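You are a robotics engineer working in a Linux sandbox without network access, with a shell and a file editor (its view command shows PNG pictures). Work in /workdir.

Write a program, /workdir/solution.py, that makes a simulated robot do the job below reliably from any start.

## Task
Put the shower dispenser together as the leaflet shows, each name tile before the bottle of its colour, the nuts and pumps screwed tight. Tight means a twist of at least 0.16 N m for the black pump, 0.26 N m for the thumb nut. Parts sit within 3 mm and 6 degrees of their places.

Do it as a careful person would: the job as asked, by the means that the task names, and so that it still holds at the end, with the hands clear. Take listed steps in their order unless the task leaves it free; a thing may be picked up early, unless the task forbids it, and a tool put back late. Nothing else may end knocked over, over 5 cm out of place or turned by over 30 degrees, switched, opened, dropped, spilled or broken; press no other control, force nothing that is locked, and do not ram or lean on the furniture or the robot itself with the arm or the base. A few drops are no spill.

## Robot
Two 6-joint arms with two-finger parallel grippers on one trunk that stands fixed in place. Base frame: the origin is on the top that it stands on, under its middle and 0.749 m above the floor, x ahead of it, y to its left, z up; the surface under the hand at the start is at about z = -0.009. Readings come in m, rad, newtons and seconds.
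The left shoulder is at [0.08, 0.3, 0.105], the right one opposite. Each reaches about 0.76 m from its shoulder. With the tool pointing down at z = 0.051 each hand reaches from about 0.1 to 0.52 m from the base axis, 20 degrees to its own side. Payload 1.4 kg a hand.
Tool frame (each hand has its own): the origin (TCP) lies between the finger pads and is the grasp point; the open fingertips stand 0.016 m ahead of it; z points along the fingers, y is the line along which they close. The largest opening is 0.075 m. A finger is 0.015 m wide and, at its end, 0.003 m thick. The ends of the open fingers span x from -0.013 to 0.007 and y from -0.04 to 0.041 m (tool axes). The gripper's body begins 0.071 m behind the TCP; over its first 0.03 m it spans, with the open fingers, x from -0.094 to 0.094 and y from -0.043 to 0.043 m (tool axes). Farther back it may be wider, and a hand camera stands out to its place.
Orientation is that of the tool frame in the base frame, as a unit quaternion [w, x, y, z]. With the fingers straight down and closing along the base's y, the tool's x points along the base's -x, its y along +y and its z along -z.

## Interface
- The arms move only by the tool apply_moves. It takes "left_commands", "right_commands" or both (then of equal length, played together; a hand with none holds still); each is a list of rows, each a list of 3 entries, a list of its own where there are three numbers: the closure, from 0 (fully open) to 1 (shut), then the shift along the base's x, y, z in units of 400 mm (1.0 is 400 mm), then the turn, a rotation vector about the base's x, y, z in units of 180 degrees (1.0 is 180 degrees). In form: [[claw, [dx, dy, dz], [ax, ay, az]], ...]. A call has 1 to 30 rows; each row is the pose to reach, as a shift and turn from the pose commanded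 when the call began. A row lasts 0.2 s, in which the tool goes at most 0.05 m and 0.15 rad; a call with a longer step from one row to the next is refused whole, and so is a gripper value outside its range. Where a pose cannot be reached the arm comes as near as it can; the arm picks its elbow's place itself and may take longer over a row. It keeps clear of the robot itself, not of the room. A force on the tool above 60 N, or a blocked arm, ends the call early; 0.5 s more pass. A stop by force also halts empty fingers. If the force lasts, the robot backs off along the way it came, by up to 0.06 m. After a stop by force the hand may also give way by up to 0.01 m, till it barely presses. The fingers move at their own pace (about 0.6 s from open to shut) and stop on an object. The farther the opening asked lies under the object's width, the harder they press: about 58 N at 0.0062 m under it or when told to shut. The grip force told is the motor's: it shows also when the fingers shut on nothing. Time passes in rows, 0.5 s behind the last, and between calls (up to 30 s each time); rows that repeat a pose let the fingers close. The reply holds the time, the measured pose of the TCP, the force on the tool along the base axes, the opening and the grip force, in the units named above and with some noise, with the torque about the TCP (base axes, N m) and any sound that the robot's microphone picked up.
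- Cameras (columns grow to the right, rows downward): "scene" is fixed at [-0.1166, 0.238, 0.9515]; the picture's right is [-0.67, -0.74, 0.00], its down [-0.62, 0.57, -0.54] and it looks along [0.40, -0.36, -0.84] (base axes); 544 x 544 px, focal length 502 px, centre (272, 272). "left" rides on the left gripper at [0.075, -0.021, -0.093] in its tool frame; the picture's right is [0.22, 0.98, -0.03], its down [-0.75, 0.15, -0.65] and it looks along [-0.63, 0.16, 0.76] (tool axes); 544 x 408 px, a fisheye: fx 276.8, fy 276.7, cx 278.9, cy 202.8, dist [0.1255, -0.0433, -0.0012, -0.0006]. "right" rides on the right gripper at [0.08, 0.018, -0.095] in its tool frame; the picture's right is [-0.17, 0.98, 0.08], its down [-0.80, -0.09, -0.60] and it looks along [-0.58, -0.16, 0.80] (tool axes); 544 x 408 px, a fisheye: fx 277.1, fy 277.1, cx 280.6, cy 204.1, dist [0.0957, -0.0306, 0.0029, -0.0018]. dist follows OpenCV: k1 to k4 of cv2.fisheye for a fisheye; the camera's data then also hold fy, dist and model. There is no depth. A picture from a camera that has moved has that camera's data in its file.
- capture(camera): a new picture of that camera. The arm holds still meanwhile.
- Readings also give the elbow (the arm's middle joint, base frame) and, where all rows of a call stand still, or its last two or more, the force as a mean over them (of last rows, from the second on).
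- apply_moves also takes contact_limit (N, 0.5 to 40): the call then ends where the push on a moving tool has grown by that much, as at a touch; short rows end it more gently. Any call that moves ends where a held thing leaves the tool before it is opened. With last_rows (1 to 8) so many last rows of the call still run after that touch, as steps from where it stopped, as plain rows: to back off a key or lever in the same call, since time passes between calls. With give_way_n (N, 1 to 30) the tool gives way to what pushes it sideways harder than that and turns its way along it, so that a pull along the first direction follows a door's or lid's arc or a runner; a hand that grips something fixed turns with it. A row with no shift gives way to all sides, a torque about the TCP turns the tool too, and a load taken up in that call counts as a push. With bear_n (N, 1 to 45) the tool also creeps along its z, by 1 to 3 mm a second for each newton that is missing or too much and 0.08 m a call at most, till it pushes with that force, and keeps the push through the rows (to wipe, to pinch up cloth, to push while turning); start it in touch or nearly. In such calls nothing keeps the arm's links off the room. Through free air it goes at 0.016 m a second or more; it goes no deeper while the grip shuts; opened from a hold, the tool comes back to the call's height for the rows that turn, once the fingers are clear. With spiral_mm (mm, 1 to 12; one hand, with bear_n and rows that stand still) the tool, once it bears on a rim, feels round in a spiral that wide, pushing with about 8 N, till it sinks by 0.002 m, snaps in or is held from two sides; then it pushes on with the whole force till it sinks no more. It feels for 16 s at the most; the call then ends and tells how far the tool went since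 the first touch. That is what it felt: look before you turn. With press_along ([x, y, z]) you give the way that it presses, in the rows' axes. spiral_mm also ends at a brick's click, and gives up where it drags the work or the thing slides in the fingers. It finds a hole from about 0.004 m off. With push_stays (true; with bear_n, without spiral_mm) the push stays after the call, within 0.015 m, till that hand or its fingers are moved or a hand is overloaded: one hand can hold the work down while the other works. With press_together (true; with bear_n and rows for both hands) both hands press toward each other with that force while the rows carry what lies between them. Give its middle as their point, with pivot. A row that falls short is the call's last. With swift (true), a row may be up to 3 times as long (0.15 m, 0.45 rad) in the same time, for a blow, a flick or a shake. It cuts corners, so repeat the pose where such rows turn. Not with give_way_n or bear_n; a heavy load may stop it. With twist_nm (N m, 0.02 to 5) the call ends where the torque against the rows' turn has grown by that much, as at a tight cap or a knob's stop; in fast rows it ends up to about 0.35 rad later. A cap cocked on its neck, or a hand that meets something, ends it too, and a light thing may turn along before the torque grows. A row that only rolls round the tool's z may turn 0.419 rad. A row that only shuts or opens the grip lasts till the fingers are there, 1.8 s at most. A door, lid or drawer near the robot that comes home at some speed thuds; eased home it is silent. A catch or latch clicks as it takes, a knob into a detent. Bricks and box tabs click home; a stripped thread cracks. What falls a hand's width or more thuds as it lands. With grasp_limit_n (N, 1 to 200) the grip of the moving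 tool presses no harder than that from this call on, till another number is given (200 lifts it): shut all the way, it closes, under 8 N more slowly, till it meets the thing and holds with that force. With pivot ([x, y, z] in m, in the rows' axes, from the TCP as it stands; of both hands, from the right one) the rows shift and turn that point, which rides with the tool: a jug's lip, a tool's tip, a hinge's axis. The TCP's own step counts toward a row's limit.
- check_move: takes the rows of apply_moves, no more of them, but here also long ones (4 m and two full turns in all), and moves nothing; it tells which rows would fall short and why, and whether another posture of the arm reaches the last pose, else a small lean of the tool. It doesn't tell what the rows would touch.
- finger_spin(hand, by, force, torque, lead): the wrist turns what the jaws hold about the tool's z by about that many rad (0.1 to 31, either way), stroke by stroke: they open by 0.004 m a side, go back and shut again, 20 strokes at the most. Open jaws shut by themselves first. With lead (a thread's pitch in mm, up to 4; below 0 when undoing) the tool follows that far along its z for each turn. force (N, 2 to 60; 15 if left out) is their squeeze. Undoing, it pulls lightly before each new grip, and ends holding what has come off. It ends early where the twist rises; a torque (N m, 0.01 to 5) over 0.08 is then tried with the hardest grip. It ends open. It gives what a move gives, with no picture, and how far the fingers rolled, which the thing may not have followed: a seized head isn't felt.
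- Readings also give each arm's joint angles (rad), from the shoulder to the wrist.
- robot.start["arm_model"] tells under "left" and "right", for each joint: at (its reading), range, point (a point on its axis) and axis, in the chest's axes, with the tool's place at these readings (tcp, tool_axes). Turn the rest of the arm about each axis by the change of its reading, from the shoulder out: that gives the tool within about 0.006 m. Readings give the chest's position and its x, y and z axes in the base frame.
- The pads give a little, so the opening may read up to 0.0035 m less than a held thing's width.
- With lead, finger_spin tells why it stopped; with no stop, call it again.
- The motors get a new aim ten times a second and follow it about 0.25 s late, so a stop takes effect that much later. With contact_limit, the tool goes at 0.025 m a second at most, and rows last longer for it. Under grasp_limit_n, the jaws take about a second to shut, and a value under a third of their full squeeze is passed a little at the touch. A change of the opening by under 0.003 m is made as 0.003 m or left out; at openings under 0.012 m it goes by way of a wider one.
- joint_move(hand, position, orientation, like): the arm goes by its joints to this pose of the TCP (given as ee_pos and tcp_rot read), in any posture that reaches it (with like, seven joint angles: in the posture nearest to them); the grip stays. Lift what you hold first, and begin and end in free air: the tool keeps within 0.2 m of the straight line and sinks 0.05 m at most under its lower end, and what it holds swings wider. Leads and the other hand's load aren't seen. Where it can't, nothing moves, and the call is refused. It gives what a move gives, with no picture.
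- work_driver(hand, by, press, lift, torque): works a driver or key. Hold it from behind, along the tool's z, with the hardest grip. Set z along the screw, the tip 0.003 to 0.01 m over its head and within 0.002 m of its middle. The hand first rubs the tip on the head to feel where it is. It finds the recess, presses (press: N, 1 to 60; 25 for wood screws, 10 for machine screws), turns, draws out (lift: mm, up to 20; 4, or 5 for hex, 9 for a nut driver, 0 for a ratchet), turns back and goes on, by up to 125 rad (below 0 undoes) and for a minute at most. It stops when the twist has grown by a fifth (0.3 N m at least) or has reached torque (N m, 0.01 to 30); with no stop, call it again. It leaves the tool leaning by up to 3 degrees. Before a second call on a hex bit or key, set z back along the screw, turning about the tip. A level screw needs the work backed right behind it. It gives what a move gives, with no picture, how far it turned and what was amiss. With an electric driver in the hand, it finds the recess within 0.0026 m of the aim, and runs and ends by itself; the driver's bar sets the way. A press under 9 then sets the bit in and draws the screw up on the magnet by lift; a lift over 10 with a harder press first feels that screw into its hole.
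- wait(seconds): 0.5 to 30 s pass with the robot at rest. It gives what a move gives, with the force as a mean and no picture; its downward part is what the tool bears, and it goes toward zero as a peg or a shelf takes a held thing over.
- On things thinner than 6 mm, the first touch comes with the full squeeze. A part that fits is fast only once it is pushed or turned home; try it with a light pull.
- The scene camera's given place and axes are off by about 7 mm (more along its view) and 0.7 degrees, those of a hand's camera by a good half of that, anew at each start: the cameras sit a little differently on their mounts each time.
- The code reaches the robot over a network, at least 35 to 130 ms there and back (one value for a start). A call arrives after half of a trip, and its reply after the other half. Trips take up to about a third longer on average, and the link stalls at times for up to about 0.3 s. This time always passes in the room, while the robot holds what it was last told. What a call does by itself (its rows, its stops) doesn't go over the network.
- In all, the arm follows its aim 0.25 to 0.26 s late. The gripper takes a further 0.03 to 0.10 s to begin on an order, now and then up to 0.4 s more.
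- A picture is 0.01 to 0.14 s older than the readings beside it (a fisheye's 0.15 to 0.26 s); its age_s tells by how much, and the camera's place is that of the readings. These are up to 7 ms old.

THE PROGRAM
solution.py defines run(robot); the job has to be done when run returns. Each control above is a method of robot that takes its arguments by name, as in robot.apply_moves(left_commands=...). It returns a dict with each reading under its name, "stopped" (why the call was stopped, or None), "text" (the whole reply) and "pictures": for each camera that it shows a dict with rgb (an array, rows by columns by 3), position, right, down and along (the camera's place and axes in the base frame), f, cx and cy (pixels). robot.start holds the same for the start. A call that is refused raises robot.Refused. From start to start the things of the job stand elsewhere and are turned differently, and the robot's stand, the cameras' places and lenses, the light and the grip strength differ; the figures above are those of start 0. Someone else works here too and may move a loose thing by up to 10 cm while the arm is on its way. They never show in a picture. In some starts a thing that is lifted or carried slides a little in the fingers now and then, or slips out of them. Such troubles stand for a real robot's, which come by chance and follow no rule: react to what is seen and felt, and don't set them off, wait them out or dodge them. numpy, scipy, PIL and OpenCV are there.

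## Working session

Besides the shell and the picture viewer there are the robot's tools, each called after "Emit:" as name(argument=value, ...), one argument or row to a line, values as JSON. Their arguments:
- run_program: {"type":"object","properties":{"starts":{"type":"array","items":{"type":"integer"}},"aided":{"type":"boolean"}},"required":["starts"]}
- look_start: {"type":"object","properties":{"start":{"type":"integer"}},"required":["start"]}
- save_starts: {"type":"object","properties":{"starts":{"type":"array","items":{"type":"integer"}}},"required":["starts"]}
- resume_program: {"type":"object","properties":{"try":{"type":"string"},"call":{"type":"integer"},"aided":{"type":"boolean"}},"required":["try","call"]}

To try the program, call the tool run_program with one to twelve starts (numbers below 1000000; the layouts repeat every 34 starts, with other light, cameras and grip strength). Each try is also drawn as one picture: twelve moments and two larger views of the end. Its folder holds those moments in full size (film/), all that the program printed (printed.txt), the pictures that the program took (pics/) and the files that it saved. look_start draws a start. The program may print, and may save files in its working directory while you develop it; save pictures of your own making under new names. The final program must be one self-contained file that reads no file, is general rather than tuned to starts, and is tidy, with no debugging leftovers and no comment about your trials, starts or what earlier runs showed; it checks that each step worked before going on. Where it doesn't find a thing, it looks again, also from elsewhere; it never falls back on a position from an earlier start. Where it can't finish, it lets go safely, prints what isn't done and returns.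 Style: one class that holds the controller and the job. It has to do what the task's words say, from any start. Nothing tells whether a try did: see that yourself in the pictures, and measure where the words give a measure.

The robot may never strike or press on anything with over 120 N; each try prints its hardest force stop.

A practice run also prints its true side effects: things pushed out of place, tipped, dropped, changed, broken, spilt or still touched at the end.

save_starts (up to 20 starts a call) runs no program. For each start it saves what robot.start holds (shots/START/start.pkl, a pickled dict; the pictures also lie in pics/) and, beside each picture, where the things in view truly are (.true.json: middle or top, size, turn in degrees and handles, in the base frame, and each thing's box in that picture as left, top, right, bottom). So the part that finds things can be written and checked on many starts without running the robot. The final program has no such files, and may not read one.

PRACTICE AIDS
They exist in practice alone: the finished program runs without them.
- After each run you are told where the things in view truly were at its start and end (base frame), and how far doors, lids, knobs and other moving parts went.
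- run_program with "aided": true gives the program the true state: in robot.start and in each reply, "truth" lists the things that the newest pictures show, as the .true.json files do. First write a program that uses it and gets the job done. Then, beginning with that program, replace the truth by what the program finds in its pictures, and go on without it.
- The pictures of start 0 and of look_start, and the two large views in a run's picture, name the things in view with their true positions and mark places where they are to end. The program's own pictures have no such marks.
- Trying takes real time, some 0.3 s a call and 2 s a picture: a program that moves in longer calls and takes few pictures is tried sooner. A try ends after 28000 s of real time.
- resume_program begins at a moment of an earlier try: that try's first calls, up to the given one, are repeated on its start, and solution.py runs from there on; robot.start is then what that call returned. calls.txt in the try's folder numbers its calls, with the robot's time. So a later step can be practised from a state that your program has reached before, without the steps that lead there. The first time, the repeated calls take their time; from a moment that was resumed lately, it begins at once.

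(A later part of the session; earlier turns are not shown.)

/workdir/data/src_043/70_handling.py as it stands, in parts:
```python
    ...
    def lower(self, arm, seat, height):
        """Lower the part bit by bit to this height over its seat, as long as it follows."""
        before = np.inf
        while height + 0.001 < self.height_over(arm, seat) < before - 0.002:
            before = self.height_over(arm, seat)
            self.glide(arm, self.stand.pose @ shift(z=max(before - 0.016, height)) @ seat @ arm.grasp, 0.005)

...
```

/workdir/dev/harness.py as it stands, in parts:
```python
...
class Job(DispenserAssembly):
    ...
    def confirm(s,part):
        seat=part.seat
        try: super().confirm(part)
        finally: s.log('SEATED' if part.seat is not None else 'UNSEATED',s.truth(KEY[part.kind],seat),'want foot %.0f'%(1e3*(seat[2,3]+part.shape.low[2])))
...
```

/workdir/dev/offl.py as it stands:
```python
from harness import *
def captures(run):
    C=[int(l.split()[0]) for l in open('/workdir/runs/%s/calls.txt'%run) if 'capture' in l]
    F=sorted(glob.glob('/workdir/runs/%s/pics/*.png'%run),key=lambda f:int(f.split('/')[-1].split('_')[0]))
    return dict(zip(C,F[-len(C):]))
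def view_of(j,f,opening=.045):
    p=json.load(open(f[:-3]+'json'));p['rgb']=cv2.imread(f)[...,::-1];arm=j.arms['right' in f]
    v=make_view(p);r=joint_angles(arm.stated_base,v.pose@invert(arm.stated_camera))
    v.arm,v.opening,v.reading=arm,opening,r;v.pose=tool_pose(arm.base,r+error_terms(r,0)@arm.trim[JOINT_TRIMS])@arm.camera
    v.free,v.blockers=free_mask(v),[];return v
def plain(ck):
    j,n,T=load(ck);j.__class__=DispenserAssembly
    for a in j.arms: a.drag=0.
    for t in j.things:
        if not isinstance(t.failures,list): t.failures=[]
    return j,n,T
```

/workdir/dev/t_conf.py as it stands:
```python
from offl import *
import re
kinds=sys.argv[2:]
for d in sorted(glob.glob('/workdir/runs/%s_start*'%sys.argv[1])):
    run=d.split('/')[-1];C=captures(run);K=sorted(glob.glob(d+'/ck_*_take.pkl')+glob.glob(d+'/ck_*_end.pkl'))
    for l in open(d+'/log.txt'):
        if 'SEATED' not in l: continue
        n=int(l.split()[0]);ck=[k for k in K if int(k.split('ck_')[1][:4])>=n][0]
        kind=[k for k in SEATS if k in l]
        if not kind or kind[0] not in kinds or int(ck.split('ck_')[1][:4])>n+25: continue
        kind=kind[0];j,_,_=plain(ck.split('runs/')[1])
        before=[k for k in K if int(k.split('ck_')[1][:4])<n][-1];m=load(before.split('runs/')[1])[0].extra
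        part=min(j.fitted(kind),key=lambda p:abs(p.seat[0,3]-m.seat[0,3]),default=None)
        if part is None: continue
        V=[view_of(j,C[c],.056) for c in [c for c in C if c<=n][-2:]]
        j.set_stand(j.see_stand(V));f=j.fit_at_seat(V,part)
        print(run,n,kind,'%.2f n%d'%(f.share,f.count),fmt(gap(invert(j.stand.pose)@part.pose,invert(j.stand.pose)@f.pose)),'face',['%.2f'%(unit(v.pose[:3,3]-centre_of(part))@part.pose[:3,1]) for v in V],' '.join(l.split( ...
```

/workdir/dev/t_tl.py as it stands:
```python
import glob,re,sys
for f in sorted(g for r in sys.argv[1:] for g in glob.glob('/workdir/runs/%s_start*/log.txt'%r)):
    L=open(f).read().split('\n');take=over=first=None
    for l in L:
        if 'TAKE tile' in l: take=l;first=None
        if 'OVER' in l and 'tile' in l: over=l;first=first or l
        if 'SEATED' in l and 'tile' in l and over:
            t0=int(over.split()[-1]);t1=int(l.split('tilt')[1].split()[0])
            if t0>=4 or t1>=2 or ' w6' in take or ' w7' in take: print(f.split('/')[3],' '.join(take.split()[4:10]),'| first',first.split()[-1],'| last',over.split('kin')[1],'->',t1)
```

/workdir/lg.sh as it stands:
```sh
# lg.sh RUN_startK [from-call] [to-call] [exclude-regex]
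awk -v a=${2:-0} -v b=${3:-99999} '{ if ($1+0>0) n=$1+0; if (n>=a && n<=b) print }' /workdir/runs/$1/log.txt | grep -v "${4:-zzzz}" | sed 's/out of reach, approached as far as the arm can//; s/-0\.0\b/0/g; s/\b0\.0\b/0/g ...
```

```bash
cd /workdir && cat src/65_planning.py src/55_paths.py src/50_motion.py
```

```text
    # ------------------------------------------------------------ planning

    def access(self, arm, part, tools, widths, rise):
        """What it costs to take or leave the part with the tool in these poses; infinite where it can't be done.

        The last of the margins to joint limits and to other things may be used up, at a high cost.
        Poses like those in which something has gone wrong with this part cost more.
        """
        back, things, cost = GRIPS[part.kind].back, self.besides(part), np.full(tools.shape[:-2], np.inf)
        for width in np.unique(widths):
            chosen = (widths == width) & (np.abs(tools[..., 2, 1]) < 0.7) & (tools[..., 2, 2] < 0)
            chosen[chosen] = self.room(arm, joint_angles(arm.base, tools[chosen])) > 0.01
            poses = tools[chosen]
            stages = [poses @ shift(z=-back * n / 2) for n in range(3)]
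            stages += [shift(z=height) @ poses for height in {0, 0.2 * rise, 0.45 * rise, rise}]
            q = joint_angles(arm.base, np.array(stages))
            value = squeeze(self.room(arm, q).min(0), 0.01, -0.02, 10) + 8 * poses[:, 2, 1] ** 2
            for n, angles in enumerate(q):
                left = np.isfinite(value)
                free = self.clearances(arm, angles[left], things, width + SPARE * (n < 3))
                value[left] += 5 / len(q) * (squeeze(free[:, :-1].min(1), 0.0006, -0.015, 40)
                                             + squeeze(free[:, -1], 0.0004, -0.002, 10))
            cost[chosen] = value
        for failed_arm, tool in part.failures:
            unlike = length(length((tools - tool) * [1.6, 1.6, 1.6, 6]))
            cost += 3 * len(part.failures) * (failed_arm is arm) * np.exp(-unlike ** 2)
        return cost

    def plan_stroke(self, part, eagerness):
        """A grip from which a seated part can be turned far, and how far; a steep tool pushes the stand least.

        The fingertips keep well over the bar while a nut runs down, or their rubbing would pass for its twist.
        """
        grips, widths, liking = grips_of(part, self.scale)
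        sink = (part.seat[2, 3] - (POST_Z + BAR_Z) * self.scale + 0.003) * (part.kind == "nut")
        costs = np.array([self.access(arm, part, shift(z=-sink) @ part.pose @ grips, widths, sink)
                          for arm in self.arms])
        costs += self.whim(part, costs.shape)
        onward = np.array([np.roll(costs, n, -1) for n in range(costs.shape[-1] // 2 + 1)])
        angles = np.linspace(0, np.pi, len(onward))[1:]
        costs = np.maximum.accumulate(onward)[1:] + eagerness / angles[:, None, None, None]
        costs += liking + 5 * (1 + grips[..., 2, 2])
        steps, arm, way, around = np.unravel_index(costs.argmin(), costs.shape)
        return Record(cost=costs.min(), part=part, arm=self.arms[arm], grip=grips[way, around], width=widths[way, 0],
                      angle=angles[steps])

    def behind_stand(self, points, margin=0.0):
        """Which of the points lie where the bottles in the stand keep the hands away."""
        local = apply(invert(self.stand.pose), points)[..., :2]
        return (np.abs(local - (0, 0.08)) < np.add((0.17, 0.07), margin)).all(-1)

    def free_spots(self, part, lying):
        """Poses on the bare table in which the part, found in the pose lying, may be put down for a while.

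        A nut that is upside down can't be turned quite onto its side; it is left to tip the rest of the way.
        """
        x, y, yaw = self.random.uniform((0.1, -0.5, 0), (0.5, 0.5, 2 * np.pi), (600, 3)).T
        rests = [shift()] * (part.kind != "pump")
        if lying[2, 2] < 0.5 or not rests:
            side = min(rests_of(part.kind, self.scale), key=lambda rest: rest[2, 2])
            side = nudge(side, np.array([0, 0, 0.004, 0, 16 * DEG, 0]) * (lying[2, 2] < -0.5))
            roll = np.arctan2(side[2, 1], side[2, 0]) - np.arctan2(lying[2, 1], lying[2, 0])
            rests += list(side @ turn("z", [roll] + [1.8, -1.8] * (part.kind in THREADS)))
            rests += [shift(z=part.shape.high[2]) @ turn("x", np.pi)] * int(lying[2, 2] < -0.5)
        poses = shift(x, y * np.abs(2 * y)) @ turn("z", yaw) @ self.random.choice(rests, len(x))
        points = part.shape.edges[::7, :3]
        balls = carry(poses, np.c_[points, np.full(len(points), 0.02)])
        inside = np.abs(apply(invert(self.table.pose), poses[:, :3, 3])[:, :2]) < np.array(TABLE_SIZE) / 2 - 0.1
        free = np.all([clearance(balls, thing) > 0 for thing in self.besides(part)], 0)
        return poses[free & inside.all(1) & ~self.behind_stand(poses[:, :3, 3], 0.05)][:80]

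    def plan(self, part, seat, aside=False):
        """The best next move for a part: to its seat, or (always, if it is to go aside) to a spot on the way there."""
        grips, widths, liking = grips_of(part, self.scale)
        tilts = np.array(GRIPS[part.kind].tilts)
        seated = np.concatenate(seat @ turn("x", tilts[:, None, None] * DEG) @ grips, 1)
        slide = BAR_SLIDE * (part.kind == "bar")
        ends = (part.pose @ grips, LIFT), (shift(z=slide) @ self.stand.pose @ seated, rise_of(part, self.scale) - slide)
        take, fit = (np.array([self.access(arm, part, tools, widths[:, :1], rise) for arm in self.arms])
                     for tools, rise in ends)
        eyes = (seated @ self.arms[0].camera)[..., :3, 3].reshape(-1, 3)
        for thing in self.fitted("bottle", "bar"):
            fit += 1.5 * hidden_by(thing.shape, thing.seat, seat[:3, 3], eyes, 0).reshape(fit.shape[1:])
        fit += tilts.repeat(grips.shape[1])
        take, places = take + liking + self.whim(part, take.shape), [None]
        leave = np.broadcast_to(fit.min(-1, keepdims=True), take.shape)[None]
        visit, costs = leave[:0], take + leave + 99 * aside
        for good_enough in (6, 12, 20, 40):
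            if costs.min() < good_enough or costs.min() < take.min() + fit.min() + good_enough - 4:
                break
            useful = np.any([cost < cost.min() + good_enough / 2 for cost in (take, leave[0] + liking)], (0, 1))
            useful |= good_enough > 20
            for spots in np.array_split(self.free_spots(part, part.pose), 4):
                places.extend(spots)
                more = np.full((len(spots), *take.shape), np.inf)
                for n, arm in enumerate(self.arms):
                    more[:, n, useful] = self.access(arm, part, spots[:, None] @ grips[useful], widths[useful], LIFT)
                visit = np.r_[visit, more]
            for _ in range(2):
                onward = (visit + liking + leave.min(0)).min((1, 2, 3), keepdims=True)
                leave = np.r_[leave[:1], visit + onward + 2]
            costs = np.r_[costs[:1], take + leave[1:]]
        place, arm, way, around = np.unravel_index(costs.argmin(), costs.shape)
        return Record(cost=costs.min(), part=part, arm=self.arms[arm], grip=grips[way, around], width=widths[way, 0],
                      spot=places[place], seat=seated[way, fit[arm, way].argmin()] @ invert(grips[way, around]))

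    def whim(self, part, shape):
        """Random costs for each arm and way, so that what has failed is tried differently."""
        return min(len(part.failures), 6) * self.random.random(shape[:2] + (1,))
    # ------------------------------------------------------------ keeping clear

    def other(self, arm):
        return self.arms[arm is self.arms[0]]

    def besides(self, *excepted):
        return [thing for thing in self.things if not any(thing is other for other in excepted)]

    def room(self, arm, q):
        """How far the joints are from their limits; negative where they can't take these angles."""
        points, axes, _ = linkage(shift(), q)
        outreach = dot(points[..., 4, :], np.cross(axes[..., 1, :], Z))
        q = q - arm.trim[:6]
        room = np.minimum(np.minimum(q - JOINT_LOW, JOINT_HIGH - q).min(-1) - 0.03, 4 * (outreach - 0.06))
        return np.nan_to_num(room, nan=-1.0)

    def balls(self, arm, q, opening=None):
        """Balls that fill the hand (as it is, or empty with this opening) and the arm, for each row of joint angles."""
        points, axes, tool = linkage(arm.base, q)
        local = hand_balls(arm.side, opening or arm.opening)
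        local[:, 3] += TILT_DOUBT * np.maximum(-local[:, 2], 0)
        if arm.part and not opening:
            edges = arm.part.shape.edges[::7]
            local = np.r_[local, np.c_[apply(invert(arm.grasp), edges[:, :3]), edges[:, 12]]]
        return carry(tool, local), link_balls(points, axes)

    def clearances(self, arm, q, things, opening=None):
        """For each row of joint angles, the distances (up to 0.04) to each thing, to both arms and to the table.

        With an opening, this looks ahead to an empty hand that works while the other arm is parked.
        While a bottle is unaccounted for, the table counts as that high.
        """
        hand, links = self.balls(arm, q, opening)
        balls = np.concatenate([hand, links[:, 2:]], 1)
        posture = PARKED if opening else self.other(arm).q
        others = np.concatenate(self.balls(self.other(arm), posture[None]), 1)[0]
        others = np.r_[others[others[:, 3] > 0.013], others[::6]] + [0, 0, 0, 0.013]
        other = make_thing("robot", shift(), pieces=[cluster(others)])
        columns = [clearance(balls, thing) for thing in [*things, other]]
        offsets, upper_arm = hand[..., :3] - links[:, :1, :3], links[:, 3:4, :3] - links[:, :1, :3]
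        offsets -= np.clip(dot(offsets, upper_arm) / dot(upper_arm, upper_arm), 0, 1)[..., None] * upper_arm
        table = 0.12 * (self.missing("bottle") > 0)
        columns += [(length(offsets) - hand[..., 3]).min(1) - 0.045, (balls[..., 2] - balls[..., 3]).min(1) - table]
        return np.minimum(np.stack(columns, 1), 0.04)

    def route(self, arm, goal):
        """A clear joint path to the goal: the shortest in a random road map, whose roads are tested as needed."""
        if not self.room(arm, goal) > -0.03:
            raise RuntimeError("a pose is out of reach")
        ends, things = np.array([arm.q, goal]), self.besides(arm.part)
        tightest = self.clearances(arm, ends, things) - 0.002
        least_room = min(0, self.room(arm, ends).min()) - 0.001

        def clear(q):
            away = length(tool_pose(arm.base, q)[:, None, :3, 3] - tool_pose(arm.base, ends)[:, :3, 3])
            margin = np.minimum((tightest + 6 * berth * away[..., None]).min(1), berth)
            return (self.clearances(arm, q, things) > margin).all(1) & (self.room(arm, q) > least_room)

        for count, berth in ((0, 0.02), (150, 0.02), (400, 0.02), (400, 0.01), (900, 0.005)):
            nodes = self.random.dirichlet([0.4] * 3, count) @ [*ends, PARKED]
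            nodes += self.random.normal(size=(count, 6)) * self.random.uniform(0.03, 0.2 + count / 1500, (count, 1))
            nodes = np.vstack([nodes, *arm.trail[:count]])
            nodes = np.r_[ends, nodes[clear(nodes)]]
            roads = length((nodes[:, None] - nodes) * [1, 1, 0.8, 0.6, 0.5, 0.3]) + 0.05
            path = shortest_way(roads ** (1 + count / 1000), lambda pair: clear(subdivide(nodes[pair], 0.008)).all())
            if path:
                arm.trail = [*nodes[path], *arm.trail[:20]]
                return nodes[path]
        raise RuntimeError("there is no clear way for the %s arm" % arm.name)

    def travel(self, arm, goal):
        """Go to these joint angles by a clear way, slowly where it is tight."""
        if not self.other(arm).part and goal is not PARKED:
            self.park(self.other(arm))
        path, aims, arm.drag = self.route(arm, goal), [], 0.0
        for leg in zip(path, path[1:]):
            steps = subdivide(leg, 0.004)
            free = self.clearances(arm, steps, self.besides(arm.part)).min(1)
            rows = np.cumsum(0.004 / np.clip(1.1 * np.minimum(free, 0.008 * np.arange(len(free), 0, -1)), 0.008, 1))
            aims.extend(steps[np.flatnonzero(np.diff(np.floor(rows), append=-1))])
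        self.follow(arm, np.array(aims))

    def parked(self, arm):
        return np.abs(arm.q - PARKED).max() < 0.1

    def park(self, arm):
        if not self.parked(arm):
            self.travel(arm, PARKED)
# ---------------------------------------------------------------- the job

# How much more twist is given than is asked for.
TWIST_MARGIN = 1.25
PARKED = np.array([0, -0.45, 1.15, 1.33, 0, 0])
# Postures (shoulder to roll) that keep the hand high and near its base, and the swings to look from.
SURVEY = (((-0.1, 1.3, 1.45, -0.8, 1.9), (-1.4, -0.7, 0, 0.7, 1.4)), ((-0.5, 1.9, 1.45, -1.2, 1.7), (1.2, 0, -1.2)),
          ((-0.3, 1.45, 1.45, 0, 0), (-0.8, 0, 0.8)), ((-0.5, 1.9, 1.45, 1.2, -1.7), (1.2, 0, -1.2)),
          ((-0.1, 1.3, 1.45, 0.8, -1.9), (-1.4, -0.7, 0, 0.7, 1.4)))


class DispenserAssembly:
    """Controls both arms and does the job. A step that doesn't work raises RuntimeError."""

    def __init__(self, robot):
        self.robot = robot
        self.random = np.random.default_rng(0)
        self.arms = [make_arm(robot.start, "left", 1), make_arm(robot.start, "right", -1)]
        self.things = []
        self.stand = self.table = self.order = self.reply = self.move = None
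        self.scale = 1.0
        self.read(robot.start)

    # ------------------------------------------------------------ moving

    def read(self, reply):
        """Take in the readings and work out where the hands truly are."""
        self.reply = reply
        for arm in self.arms:
            reading = read_joints(reply, arm.name, arm.side)
            arm.heading = np.clip(arm.heading + (reading[0] - arm.reading[0]) / TRIM_MEAN[10], -1, 1)
            arm.reading = reading
            arm.q = reading + self.error(arm, reading)
            arm.tool = tool_pose(arm.base, arm.q)
            arm.opening = reply[arm.name + "_gripper_width"]
            if arm.part:
                arm.part.pose = arm.tool @ invert(arm.grasp)

    def error(self, arm, q):
        return error_terms(q, arm.heading) @ arm.trim[JOINT_TRIMS]

    def sag(self, arm, q):
        """How far the joints give under the part that the hand holds."""
        weight = GRIPS[arm.part.kind].weight if arm.part else 0.0
        return -weight * jacobian(arm.base, q, tool_pose(arm.base, q)[:3, 3])[2] / STIFFNESS

    def send(self, arm, aims, **options):
        """Command these true joint angles, one row for each; says whether a limit on the twist ended the move."""
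        if not (self.room(arm, np.array(aims)) > -0.15).all():
            raise RuntimeError("a pose is out of reach")
        commands = np.clip([q - self.error(arm, q) - self.sag(arm, q) for q in aims], JOINT_LOW, JOINT_HIGH)
        commands = subdivide([arm.command, *commands], 0.048)
        for first in range(0, len(commands), 30):
            origin, batch = tool_pose(arm.stated_base, arm.command), commands[first:first + 30]
            steps = [gap(origin, pose) for pose in tool_pose(arm.stated_base, batch)]
            rows = [[arm.closure, (step[:3] / 0.4).tolist(), (step[3:] / np.pi).tolist()] for step in steps]
            self.read(self.robot.apply_moves(**{arm.name + "_commands": rows}, **options))
            arm.command, stop = batch[-1], self.reply["stopped"] or ""
            if stop or "out of reach" in self.reply["text"]:
                self.hold_still(arm)
                if "torque" not in stop and (stop or length(arm.reading - commands[-1]) > 0.08):
                    raise RuntimeError(stop or "the %s arm falls short" % arm.name)
                return bool(stop)
        return False

    def hold_still(self, stopped):
        """Make the measured poses the commanded ones, which are unknown for both arms once one has been stopped."""
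        for arm in (self.other(stopped), stopped):
            arm.command = arm.reading
            with contextlib.suppress(self.robot.Refused):
                self.read(self.robot.joint_move(hand=arm.name, position=self.reply[arm.name + "_ee_pos"],
                                                orientation=self.reply[arm.name + "_tcp_rot"],
                                                like=self.reply[arm.name + "_joint angles"]))

    def follow(self, arm, aims):
        """Move through these joint angles, each joint's command leading by its friction."""
        leading = aims + 0.88 * lead_for(arm, aims, np.tanh(np.diff([arm.q, *aims], axis=0) * len(aims) / 0.004))
        self.send(arm, [*leading, leading[-1], leading[-1], aims[-1]])

    def glide(self, arm, goal, step=0.008):
        """Move the tool in a straight line, by step (m) in each row."""
        self.follow(arm, joint_angles(arm.base, between(arm.tool, goal, step)))

    def settle(self, arm, goal, tolerance=0.001, point=0 * Z, weights=np.diag([1, 1, 0.5, 0.03, 0.03, 0.03])):
        """Coax a few joints at a time through their friction until this point of the tool is where it should be.

        What the friction turns out to be beyond the expected is kept as the arm's drag.
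        """
        goal = goal @ shift(*point)
        choices = weights @ jacobian(arm.base, arm.q, goal[:3, 3]) * JOINT_SETS[:, None]
        for _ in range(9):
            miss, start = weights @ gap(arm.tool @ shift(*point), goal), arm.q
            if np.abs(miss).max() < tolerance:
                return
            steps = np.linalg.pinv(choices) @ miss * JOINT_SETS
            leads = lead_for(arm, [start], np.sign(steps))
            doubts = JERK * np.abs(leads) + 0.1 * np.abs(steps)
            left = np.c_[dot(choices, steps[:, None]) - miss, length(choices * doubts[:, None])]
            best = (length(left) + (self.room(arm, start + steps) < min(self.room(arm, start), -0.005) - 1e-4)).argmin()
            step = steps[best] / max(1, length(steps[best]) / 0.08)
            self.send(arm, [start + step + np.clip(0.2 * step, -0.002, 0.002) + leads[best]] * 3 + [start + step])
            made = (arm.q - start) * np.sign(step)
            lack = np.clip(0.6 * (np.abs(step) - made), -0.008, 0.008) + 0.0015 * (made < 0.0015)
            arm.drag = np.clip(arm.drag + lack * [step < 0, step > 0], -0.5 * DEAD_BAND, 0.025)
        arm.drag = 0.5 * arm.drag

    def dip(self, arm, depth):
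        """Lower or raise the hand by the shoulder alone, which keeps its aim."""
        angle = -depth / jacobian(arm.base, arm.q, arm.tool[:3, 3])[2, 1]
        self.follow(arm, arm.q + np.outer(np.linspace(0, angle, 5)[1:], np.eye(6)[1]))

    def open_to(self, arm, opening, force=200):
        arm.closure = float(np.clip(1 - opening / FULL_OPENING, 0, 1))
        for _ in range(4):
            self.send(arm, [arm.q] * 2, grasp_limit_n=force)
            if abs(arm.opening - opening) < 0.003 or self.reply[arm.name + "_finger_force"] > min(0.8 * force, 25):
                return
```

```bash
cd /workdir
./lg.sh 043_start78 1299 1790 "stand[12]\|settle\|held\|width" | cut -c1-140
```

```text
1299 t2875 SEARCH pump 42 missing 1 -> 0
1306 t2908 refit3 pump 0.32 [0.7 -5.1 -0.9 | 150.2 7.7 2.0] true off 14 tilt 90/90
1306 t2908 refit3 pump 0.37 [1.9 0.1 -0.3 | 3.1 0.4 -0.2] true off 16 tilt 90/90
1306 t2908 TAKE pump right cost 17.0 lean 100 w5 [ 0.319 -0.037  0.024] spot [0.192 0.035]
1314 t2929 MISHAP pump the pump is not in the fingers as it should be @ advance take check_grip
1325 t2951 stand4 0.66 n1244 [-0.5 -1.0 0 | 0 0 -0.3] z 1.1
1331 t2963 refit3 pump 0.18 [0.8 3.2 -0.3 | -0.7 -6.2 3.3] true off 17 tilt 90/96
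1331 t2963 refit3 pump 0.17 [0.7 1.8 0.6 | 3.1 -3.0 2.6] true off 18 tilt 90/99
1331 t2963 refit3 pump 0.24 [2.6 0.7 2.6 | 13.8 -78.9 -7.3] true off 75 tilt 90/90
1331 t2963 refit3 pump 0.21 [-1.6 0.6 0.4 | 121.0 64.2 9.3] true off 14 tilt 90/91
1331 t2963 refit3 pump 0.15 [-2.2 3.3 4.6 | -6.9 10.5 -4.4] true off 72 tilt 90/102
1331 t2963 refit3 pump 0.15 [-3.5 -3.1 -4.8 | 11.6 6.3 0.3] true off 189 tilt 90/87
1331 t2963 refit3 pump 0.09 [0.4 -2.3 0.2 | 2.7 3.1 1.4] true off 33 tilt 90/96
1331 t2963 refit3 pump 0.15 [1.2 -3.7 -4.2 | 1.8 4.2 1.0] true off 32 tilt 90/100
1331 t2963 refit3 pump 0.24 [2.9 -0.4 -6.1 | 8.1 5.1 1.0] true off 58 tilt 90/98
1331 t2963 refit3 pump 0.18 [-0.3 3.8 0.6 | 0 -3.7 0.9] true off 77 tilt 90/100
1331 t2963 refit3 pump 0.25 [1.0 4.6 2.9 | -5.0 -23.1 1.4] true off 107 tilt 90/79
1331 t2963 refit3 pump 0.24 [-1.1 1.5 -8.7 | 5.1 -2.7 -2.4] true off 52 tilt 90/89
1331 t2963 refit3 pump 0.15 [0.1 0.4 -1.6 | 7.0 -8.8 -0.3] true off 12 tilt 90/97
1331 t2963 refit3 pump 0.31 [1.6 -6.1 -3.6 | 0.5 -35.8 -2.5] true off 98 tilt 90/93
1331 t2963 refit3 pump 0.16 [2.1 0.7 3.1 | -35.2 135.3 8.3] true off 73 tilt 90/92
1331 t2963 refit3 pump 0.21 [3.7 -0.4 -3.1 | 78.6 -105.5 21.4] true off 22 tilt 90/100
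1331 t2963 refit3 pump 0.21 [-1.6 0.1 -1.7 | 0.3 1.7 0.9] true off 241 tilt 90/95
1331 t2963 refit3 pump 0.23 [-0.8 -0.6 0 | 0 0 -0.1] true off 249 tilt 90/95
1331 t2963 refit3 pump 0.26 [5.1 0.7 2.5 | -5.8 -12.1 -0.7] true off 78 tilt 90/83
1331 t2963 refit3 pump 0.20 [-5.0 0.3 7.6 | -8.9 13.1 -2.5] true off 73 tilt 90/97
1331 t2963 refit3 pump 0.30 [-3.0 1.7 5.0 | 36.9 24.4 -7.4] true off 6 tilt 90/83
1331 t2963 refit3 pump 0.05 [-3.0 -1.8 -3.3 | -1.9 0.1 -0.8] true off 188 tilt 90/93
1331 t2963 refit3 pump 0.07 [-0.5 0 1.5 | 0 5.0 -2.3] true off 39 tilt 90/92
1331 t2963 refit3 pump 0.22 [0.9 1.5 1.0 | -5.9 -0.3 -0.9] true off 63 tilt 90/95
1331 t2963 refit3 pump 0.22 [0.9 0.3 -3.2 | -76.7 154.7 5.0] true off 20 tilt 90/84
1331 t2963 refit3 pump 0.07 [-0.2 -1.7 -2.7 | 1.7 -0.6 -1.3] true off 53 tilt 90/93
1331 t2963 refit3 pump 0.27 [2.0 -0.3 -0.8 | 0.2 -20.0 0.5] true off 107 tilt 90/79
1331 t2963 refit3 pump 0.13 [3.0 1.9 -2.6 | 9.0 -12.0 -0.8] true off 54 tilt 90/88
1331 t2963 refit3 pump 0.15 [4.1 0.8 -2.9 | 29.6 -54.2 -6.4] true off 9 tilt 90/86
1331 t2963 refit3 pump 0.25 [2.1 -0.8 3.7 | -35.1 133.7 -16.9] true off 90 tilt 90/79
1331 t2963 refit3 pump 0.18 [5.2 -3.1 -2.2 | 39.2 -157.7 -0.8] true off 72 tilt 90/90
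1331 t2963 refit3 pump 0.09 [3.7 1.9 0.6 | -0.4 0.3 3.2] true off 254 tilt 90/92
1331 t2963 refit3 pump 0.22 [-0.3 0.2 0 | 0 0 0] true off 247 tilt 90/93
1331 t2963 refit3 pump 0.31 [0.4 -2.1 -1.1 | -9.9 0.9 1.5] true off 17 tilt 90/112
1331 t2963 SEARCH pump 3 missing 1 -> 1
1331 t2963 refit3 pump 0.00 [0 0 0 | 0 0 0] true off 20 tilt 0/0
1331 t2963 refit3 pump 0.00 [0 0 0 | 0 0 0] true off 76 tilt 0/0
1331 t2963 refit3 pump 0.00 [0 0 0 | 0 0 0] true off 21 tilt 0/0
1331 t2963 refit3 pump 0.17 [0.5 0.7 -4.6 | -2.3 -4.9 -1.3] true off 49 tilt 0/93
1331 t2963 refit3 pump 0.16 [1.0 3.0 -1.9 | 0.3 -1.8 2.6] true off 84 tilt 0/96
1331 t2963 refit3 pump 0.19 [1.4 -1.4 2.1 | -1.9 -4.3 1.6] true off 94 tilt 90/98
1331 t2963 refit3 pump 0.30 [0.4 -0.5 0.3 | -8.1 164.2 33.1] true off 30 tilt 0/102
1331 t2963 refit3 pump 0.33 [-4.0 2.8 0.6 | 95.9 54.5 -1.9] true off 11 tilt 90/87
1331 t2963 refit3 pump 0.14 [0.5 -4.6 -4.5 | -0.8 -3.2 -0.5] true off 2 tilt 90/99
1331 t2963 refit3 pump 0.20 [-0.5 0.2 0.8 | 35.4 -153.7 28.0] true off 47 tilt 90/101
1331 t2963 refit3 pump 0.18 [0.5 -0.1 -0.9 | 3.8 -9.7 1.7] true off 14 tilt 90/102
1331 t2963 refit3 pump 0.06 [3.5 -1.2 -3.7 | 3.6 -6.4 1.0] true off 75 tilt 90/100
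1331 t2963 refit3 pump 0.11 [3.8 3.0 -1.8 | 3.6 -1.9 2.3] true off 45 tilt 90/101
1331 t2963 refit3 pump 0.13 [-0.1 0.2 -0.7 | -3.7 8.7 1.0] true off 94 tilt 90/98
1331 t2963 refit3 pump 0.15 [-1.1 0.1 0.7 | -0.4 2.8 0.6] true off 13 tilt 90/97
1331 t2963 refit3 pump 0.00 [0 0 0 | 0 0 0] true off 477 tilt 0/98
1331 t2963 refit3 pump 0.00 [0 0 0 | 0 0 0] true off 455 tilt 0/98
1331 t2963 refit3 pump 0.00 [0 0 0 | 0 0 0] true off 1021 tilt 90/98
1331 t2963 refit3 pump 0.00 [0 0 0 | 0 0 0] true off 1021 tilt 90/98
1331 t2963 refit3 pump 0.10 [-0.6 0.9 -0.1 | -0.8 -4.0 0.7] true off 82 tilt 0/101
1331 t2963 refit3 pump 0.00 [-0.8 0.4 0.7 | 2.7 -0.2 -1.4] true off 65 tilt 0/95
1331 t2963 refit3 pump 0.23 [4.9 2.7 -0.3 | 0 -0.2 -1.9] true off 75 tilt 0/93
1331 t2963 refit3 pump 0.16 [2.2 -2.1 -0.3 | -4.0 -6.0 -2.1] true off 75 tilt 0/92
1331 t2963 refit3 pump 0.00 [0 0 0 | 0 0 0] true off 128 tilt 0/98
1331 t2963 refit3 pump 0.00 [0 0 0 | 0 0 0] true off 150 tilt 0/98
1331 t2963 refit3 pump 0.00 [0 0 0 | 0 0 0] true off 1021 tilt 90/98
1331 t2963 refit3 pump 0.00 [0 0 0 | 0 0 0] true off 1021 tilt 90/98
1331 t2963 refit3 pump 0.00 [3.6 1.1 9.1 | 14.6 -78.9 -0.7] true off 53 tilt 0/88
1331 t2963 refit3 pump 0.00 [-3.5 -1.8 3.9 | 4.8 -1.1 5.1] true off 54 tilt 0/93
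1331 t2963 refit3 pump 0.00 [1.5 0.5 1.6 | 6.1 -76.8 4.6] true off 54 tilt 0/91
1331 t2963 refit3 pump 0.00 [0 0 0 | 0 0 0] true off 19 tilt 0/98
1331 t2963 refit3 pump 0.00 [-2.4 5.7 3.4 | 2.8 -0.4 1.1] true off 30 tilt 0/95
1331 t2963 refit3 pump 0.00 [2.4 -3.5 0 | -0.7 0 -2.4] true off 14 tilt 0/99
1331 t2963 refit3 pump 0.00 [-5.1 -4.7 1.1 | 0.2 -0.1 -2.1] true off 49 tilt 0/95
1331 t2963 refit3 pump 0.00 [0 0 0 | 0 0 0] true off 1021 tilt 90/98
1331 t2963 refit3 pump 0.00 [0 0 0 | 0 0 0] true off 84 tilt 0/98
1331 t2963 refit3 pump 0.00 [0 0 0 | 0 0 0] true off 105 tilt 0/98
1331 t2963 refit3 pump 0.00 [0 0 0 | 0 0 0] true off 1021 tilt 90/98
1331 t2963 refit3 pump 0.00 [0 0 0 | 0 0 0] true off 1021 tilt 90/98
1331 t2963 refit3 pump 0.15 [-0.6 2.2 -3.6 | 2.2 -0.3 -1.9] true off 48 tilt 0/92
1331 t2963 refit3 pump 0.11 [0.3 2.9 -3.6 | -4.2 2.2 1.2] true off 57 tilt 0/94
1331 t2963 refit3 pump 0.23 [3.6 1.2 -3.1 | 1.6 0.6 -3.3] true off 24 tilt 0/99
1331 t2963 refit3 pump 0.23 [1.1 0.3 0.6 | -1.7 -3.5 -0.4] true off 83 tilt 0/99
1331 t2963 refit3 pump 0.20 [0.7 5.1 1.1 | -14.3 27.7 -8.9] true off 71 tilt 90/98
1331 t2963 refit3 pump 0.32 [-2.8 0.3 3.3 | 54.4 -111.8 -6.3] true off 82 tilt 90/94
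1331 t2963 refit3 pump 0.20 [-0.1 -0.4 -0.4 | -6.3 20.8 -3.8] true off 44 tilt 90/100
1331 t2963 refit3 pump 0.16 [0.1 0.7 -6.6 | 24.8 -48.7 -2.3] true off 9 tilt 90/86
1331 t2963 refit3 pump 0.09 [4.5 -0.9 -2.1 | -1.2 -3.4 -4.6] true off 23 tilt 90/95
1331 t2963 refit3 pump 0.05 [3.3 -0.6 -4.5 | 6.2 -3.7 2.0] true off 72 tilt 90/97
1331 t2963 refit3 pump 0.11 [-0.9 0.2 0.5 | -1.0 5.3 -0.5] true off 45 tilt 90/85
1331 t2963 refit3 pump 0.15 [-0.9 -0.9 -0.2 | -0.1 1.9 1.2] true off 13 tilt 90/96
1331 t2963 refit3 pump 0.00 [0 0 0 | 0 0 0] true off 477 tilt 0/92
1331 t2963 refit3 pump 0.00 [0 0 0 | 0 0 0] true off 455 tilt 0/92
1331 t2963 refit3 pump 0.00 [0 0 0 | 0 0 0] true off 1021 tilt 90/92
1331 t2963 refit3 pump 0.00 [0 0 0 | 0 0 0] true off 1021 tilt 90/92
1331 t2963 refit3 pump 0.09 [-0.8 -2.0 0.1 | -2.4 -2.0 1.4] true off 89 tilt 0/95
1331 t2963 refit3 pump 0.01 [4.7 0.6 -3.3 | 1.6 -0.4 -3.9] true off 67 tilt 0/90
1331 t2963 refit3 pump 0.22 [4.2 -2.4 -1.0 | -2.3 -0.8 -4.7] true off 77 tilt 0/92
1331 t2963 refit3 pump 0.37 [0.3 -0.2 0.1 | 0 0 0] true off 51 tilt 0/87
1331 t2963 refit3 pump 0.00 [0 0 0 | 0 0 0] true off 129 tilt 0/92
1331 t2963 refit3 pump 0.00 [0 0 0 | 0 0 0] true off 150 tilt 0/92
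1331 t2963 refit3 pump 0.00 [0 0 0 | 0 0 0] true off 1021 tilt 90/92
1331 t2963 refit3 pump 0.00 [0 0 0 | 0 0 0] true off 1021 tilt 90/92
1331 t2963 refit3 pump 0.00 [-1.6 -0.1 -0.1 | 0.9 2.4 2.8] true off 50 tilt 0/91
1331 t2963 refit3 pump 0.00 [-2.1 0.2 7.2 | 7.0 -2.1 3.4] true off 51 tilt 0/85
1331 t2963 refit3 pump 0.07 [0.4 -1.3 -0.8 | -2.3 -1.1 2.8] true off 55 tilt 0/102
1331 t2963 refit3 pump 0.00 [0 0 0 | 0 0 0] true off 26 tilt 0/92
1331 t2963 refit3 pump 0.00 [3.3 5.0 2.2 | 2.5 23.7 -5.1] true off 31 tilt 0/92
1331 t2963 refit3 pump 0.00 [-0.8 0.1 0.7 | 1.4 -0.8 1.7] true off 12 tilt 0/90
1331 t2963 refit3 pump 0.00 [6.9 -2.2 0.2 | 5.8 10.9 -0.7] true off 55 tilt 0/89
1331 t2963 refit3 pump 0.00 [0 0 0 | 0 0 0] true off 1021 tilt 90/92
1331 t2963 refit3 pump 0.00 [0 0 0 | 0 0 0] true off 84 tilt 0/92
1331 t2963 refit3 pump 0.00 [0 0 0 | 0 0 0] true off 105 tilt 0/92
1331 t2963 refit3 pump 0.00 [0 0 0 | 0 0 0] true off 1021 tilt 90/92
1331 t2963 refit3 pump 0.00 [0 0 0 | 0 0 0] true off 1021 tilt 90/92
1331 t2963 SEARCH pump 3 missing 1 -> 1
1397 t3106 SEARCH pump 35 missing 1 -> 0
1403 t3139 refit3 pump 0.24 [-1.7 -0.2 -3.2 | -6.7 -4.9 -2.2] true off 10 tilt 90/93
1403 t3139 refit3 pump 0.33 [0.2 0 -2.7 | 23.8 8.1 2.5] true off 9 tilt 90/94
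1492 t3314 SEARCH pump 45 missing 1 -> 0
1499 t3352 refit3 pump 0.29 [-0.2 -4.1 3.5 | -127.1 -46.5 -1.4] true off 8 tilt 90/90
1499 t3352 refit3 pump 0.38 [0.2 -0.8 -0.5 | 156.1 57.9 -0.4] true off 9 tilt 90/90
1499 t3352 TAKE pump left cost 5.7 lean -48 w33 [ 0.314 -0.033  0.028] 
1503 t3363 refit1 pump 0.43 [-1.7 -0.4 0 | 0 0 0] true off 8 tilt 90/90
1517 t3411 OVER kin 114.4 [0.7 -0.2 114.1 | 0.7 0.6 -0.2] black pump (-6 5) foot 162 yaw 237 tilt 1
1521 t3415 OVER kin 109.5 [1.3 -1.1 109.8 | 0.3 0.2 0.1] black pump (-5 3) foot 158 yaw 238 tilt 0
1525 t3420 OVER kin 92.3 [0.2 5.6 91.1 | -2.1 0 0.3] black pump (-7 9) foot 140 yaw 238 tilt 2
1525 t3420 PECK pump mouth 100.7 1 True
1537 t3446 OVER kin 18.2 [-0.1 0.4 17.3 | 1.2 0.4 -0.3] black pump (-6 5) foot 67 yaw 237 tilt 0
1548 t3462 OVER kin 22.4 [0.7 1.1 22.1 | 0.6 -0.4 0.3] black pump (-6 6) foot 72 yaw 238 tilt 1
1559 t3478 OVER kin 19.7 [-0.4 1.4 20.3 | 0.8 0.1 0.2] black pump (-7 7) foot 70 yaw 238 tilt 0
1565 t3487 OVER kin -0.3 [-0.4 1.6 0 | 0.5 -0.1 0] black pump (-7 6) foot 49 yaw 238 tilt 1
1565 t3487 PECK pump mouth 9.2 3 True
1573 t3509 SEATED black pump (-6 4) foot 49 yaw 238 tilt 0 want foot 50
1573 t3509 take pump left cost 8.0 lean -36 w33 [0.333 0.323 0.142] angle 96
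1582 t3528 stroke pump 0.26  black pump (5 6) foot 49 yaw 142 tilt 0
1582 t3528 take pump left cost 16.6 lean -36 w33 [0.333 0.322 0.143] angle 36
1591 t3544 stroke pump 0.36  black pump (8 2) foot 48 yaw 107 tilt 0
1591 t3544 take pump left cost 14.2 lean -80 w33 [0.333 0.322 0.143] angle 72
   MOVED dispenser stand (0.307, 0.241, 0.069) [0.311, 0.241, 0.071] call 1600
1602 t3573 stroke pump 0.55  black pump (4 -7) foot 48 yaw 36 tilt 0
1602 t3573 take pump left cost 8.3 lean -36 w33 [0.323 0.323 0.147] angle 96
1613 t3600 stroke pump 0.82  black pump (-7 -3) foot 47 yaw -60 tilt 0
1613 t3600 take pump left cost 12.3 lean -60 w33 [0.335 0.323 0.141] angle 60
1625 t3624 stroke pump 0.98  black pump (-5 7) foot 46 yaw 219 tilt 0
1625 t3624 take pump left cost 8.7 lean -36 w33 [0.335 0.321 0.142] angle 108
1634 t3649 stroke pump 1.28  black pump (8 3) foot 45 yaw 111 tilt 0
1634 t3649 take pump left cost 22.1 lean -36 w33 [0.335 0.322 0.139] angle 36
1642 t3664 stroke pump 1.38  black pump (7 -2) foot 45 yaw 76 tilt 0
1642 t3664 take pump left cost 14.8 lean -48 w33 [0.335 0.322 0.139] angle 108
1657 t3698 stroke pump 1.67 RESISTED black pump (-4 -6) foot 44 yaw -29 tilt 0
1657 t3698 take pump left cost 4.9 lean -36 w33 [0.336 0.323 0.138] angle 72
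   MOVED dispenser stand (0.308, 0.241, 0.069) [0.331, 0.242, 0.084] call 1670
   MOVED dispenser stand (0.338, 0.242, 0.086) [0.309, 0.242, 0.069] call 1680
1680 t3737 MISHAP pump something keeps the fingers from the pump @ advance screw stroke take
1688 t3754 stand4 0.52 n1206 [-1.0 2.0 0.5 | 0.1 -0.3 -0.1] z 2.5
1688 t3754 take pump left cost 12.0 lean -36 w33 [0.334 0.323 0.138] angle 84
   MOVED dispenser stand (0.309, 0.242, 0.069) [0.333, 0.243, 0.084] call 1701
   MOVED dispenser stand (0.337, 0.243, 0.086) [0.332, 0.243, 0.084] call 1710
   MOVED dispenser stand (0.332, 0.243, 0.084) [0.309, 0.242, 0.069] call 1711
1711 t3792 MISHAP pump something keeps the fingers from the pump @ advance screw stroke take
1719 t3808 stand4 0.57 n1125 [-0.6 0.2 -1.0 | 0.2 -0.1 -0.6] z 1.4
1719 t3808 take pump left cost 14.0 lean -70 w33 [0.336 0.322 0.138] angle 72
1727 t3823 MISHAP pump the pump is not in the fingers as it should be @ advance screw stroke take check_grip
1738 t3849 stand4 0.50 n1229 [0.7 -1.6 -2.8 | 0.1 0 -1.0] z 1.7
1738 t3849 take pump left cost 16.3 lean -36 w33 [0.336 0.32  0.138] angle 48
1749 t3869 stroke pump 1.67 RESISTED black pump (-5 -5) foot 44 yaw -34 tilt 0
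1749 t3869 take pump left cost 8.1 lean -36 w33 [0.337 0.323 0.138] angle 48
1760 t3884 stroke pump 1.68 RESISTED black pump (-5 -6) foot 44 yaw -34 tilt 0
1764 t3894 SEATED black pump (-5 -6) foot 44 yaw -34 tilt 0 want foot 44
1764 t3894 TIGHT pump 1.68
1770 t3906 refit3 tile 0.42 [-1.9 3.1 0 | 0 0 0.8] true off 10 tilt 0/0
1770 t3906 refit3 tile 0.49 [0.4 -0.5 0 | 0 -0.2 -0.9] true off 10 tilt 0/0
1776 t3918 refit3 tile 0.40 [-0.4 3.5 0 | 0 0.1 -0.4] true off 12 tilt 0/0
1776 t3918 refit3 tile 0.43 [0.1 0.2 0 | 0 0.1 -0.3] true off 13 tilt 0/0
1782 t3933 refit3 tile 0.42 [-1.3 1.4 0 | 0 0 0.6] true off 11 tilt 0/1
1782 t3933 refit3 tile 0.42 [0.1 -0.1 0 | 0.1 0 -0.3] true off 11 tilt 0/1
1782 t3933 TAKE tile left cost 3.3 lean -46 w50 [0.154 0.658 0.006] 
1786 t3947 refit1 tile 0.54 [1.5 0.8 2.4 | 0 0 0] true off 14 tilt 0/0
```

```bash
cd /workdir && grep "SEATED black\|TIGHT pump" runs/043_start78/log.txt; grep -h "MOVED dispenser" runs/04[0-3]_start*/log.txt | awk -F'[][(),]+' '{d=$8-$4; if (d>0.004) print}' | wc -l; grep "MOVED dispenser" runs/0{38,39,40,41,42,43}_start*/log.txt | awk -F'[][(),]+' '{d=$8-$4; if (d>0.0025) print}' | cut -c1-130; ls runs/043_start78/o_1[5-7]* | tr '\n' ' '
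```

```text
921 t2000 SEATED black pump (-8 -2) foot 49 yaw -76 tilt 0 want foot 50
1043 t2280 SEATED black pump (2 -7) foot 44 yaw 14 tilt 0 want foot 44
1043 t2280 TIGHT pump 1.77
1103 t2400 SEATED black pump (-7 2) foot 49 yaw 247 tilt 0 want foot 50
1208 t2646 SEATED black pump (-2 -7) foot 44 yaw -22 tilt 0 want foot 44
1208 t2646 TIGHT pump 1.74
1573 t3509 SEATED black pump (-6 4) foot 49 yaw 238 tilt 0 want foot 50
1764 t3894 SEATED black pump (-5 -6) foot 44 yaw -34 tilt 0 want foot 44
1764 t3894 TIGHT pump 1.68
2
runs/038_start8/log.txt:   MOVED dispenser stand (0.337, -0.219, 0.063) [0.34, -0.219, 0.066] call 1531
runs/038_start8/log.txt:   MOVED dispenser stand (0.339, -0.219, 0.064) [0.342, -0.219, 0.067] call 1546
runs/038_start8/log.txt:   MOVED dispenser stand (0.339, -0.219, 0.064) [0.343, -0.219, 0.067] call 1561
runs/038_start8/log.txt:   MOVED dispenser stand (0.342, -0.219, 0.063) [0.345, -0.219, 0.066] call 1636
runs/038_start8/log.txt:   MOVED dispenser stand (0.345, -0.219, 0.064) [0.349, -0.219, 0.067] call 1687
runs/038_start8/log.txt:   MOVED dispenser stand (0.347, -0.219, 0.065) [0.35, -0.219, 0.068] call 1702
runs/038_start8/log.txt:   MOVED dispenser stand (0.346, -0.219, 0.064) [0.349, -0.219, 0.067] call 1717
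runs/038_start8/log.txt:   MOVED dispenser stand (0.348, -0.219, 0.065) [0.352, -0.219, 0.068] call 1732
runs/043_start78/log.txt:   MOVED dispenser stand (0.308, 0.241, 0.069) [0.331, 0.242, 0.084] call 1670
runs/043_start78/log.txt:   MOVED dispenser stand (0.309, 0.242, 0.069) [0.333, 0.243, 0.084] call 1701
runs/043_start78/o_1503_refit0.jpg runs/043_start78/o_1517_held.jpg runs/043_start78/o_1517_side.jpg runs/043_start78/o_1521_held.jpg runs/043_start78/o_1521_side.jpg runs/043_start78/o_1525_held.jpg runs/043_start78/o_1525_side.jpg runs/043_start78/o_1537_held.jpg runs/043_start78/o_1537_side.jpg runs/043_start78/o_1548_held.jpg runs/043_start78/o_1548_side.jpg runs/043_start78/o_1559_held.jpg runs/043_start78/o_1559_side.jpg runs/043_start78/o_1565_held.jpg runs/043_start78/o_1565_side.jpg runs/043_start78/o_1595_stand.jpg runs/043_start78/o_1606_stand.jpg runs/043_start78/o_1770_refit0.jpg runs/043_start78/o_1770_refit1.jpg runs/043_start78/o_1770_refit2.jpg runs/043_start78/o_1776_refit0.jpg runs/043_start78/o_1776_refit1.jpg runs/043_start78/o_1776_refit2.jpg runs/043_start78/o_1782_refit0.jpg runs/043_start78/o_1782_refit1.jpg runs/043_start78/o_1782_refit2.jpg runs/043_start78/o_1786_refit0.jpg runs/043_start78/o_1798_held.jpg runs/043_start78/o_1798_side.jpg 
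```

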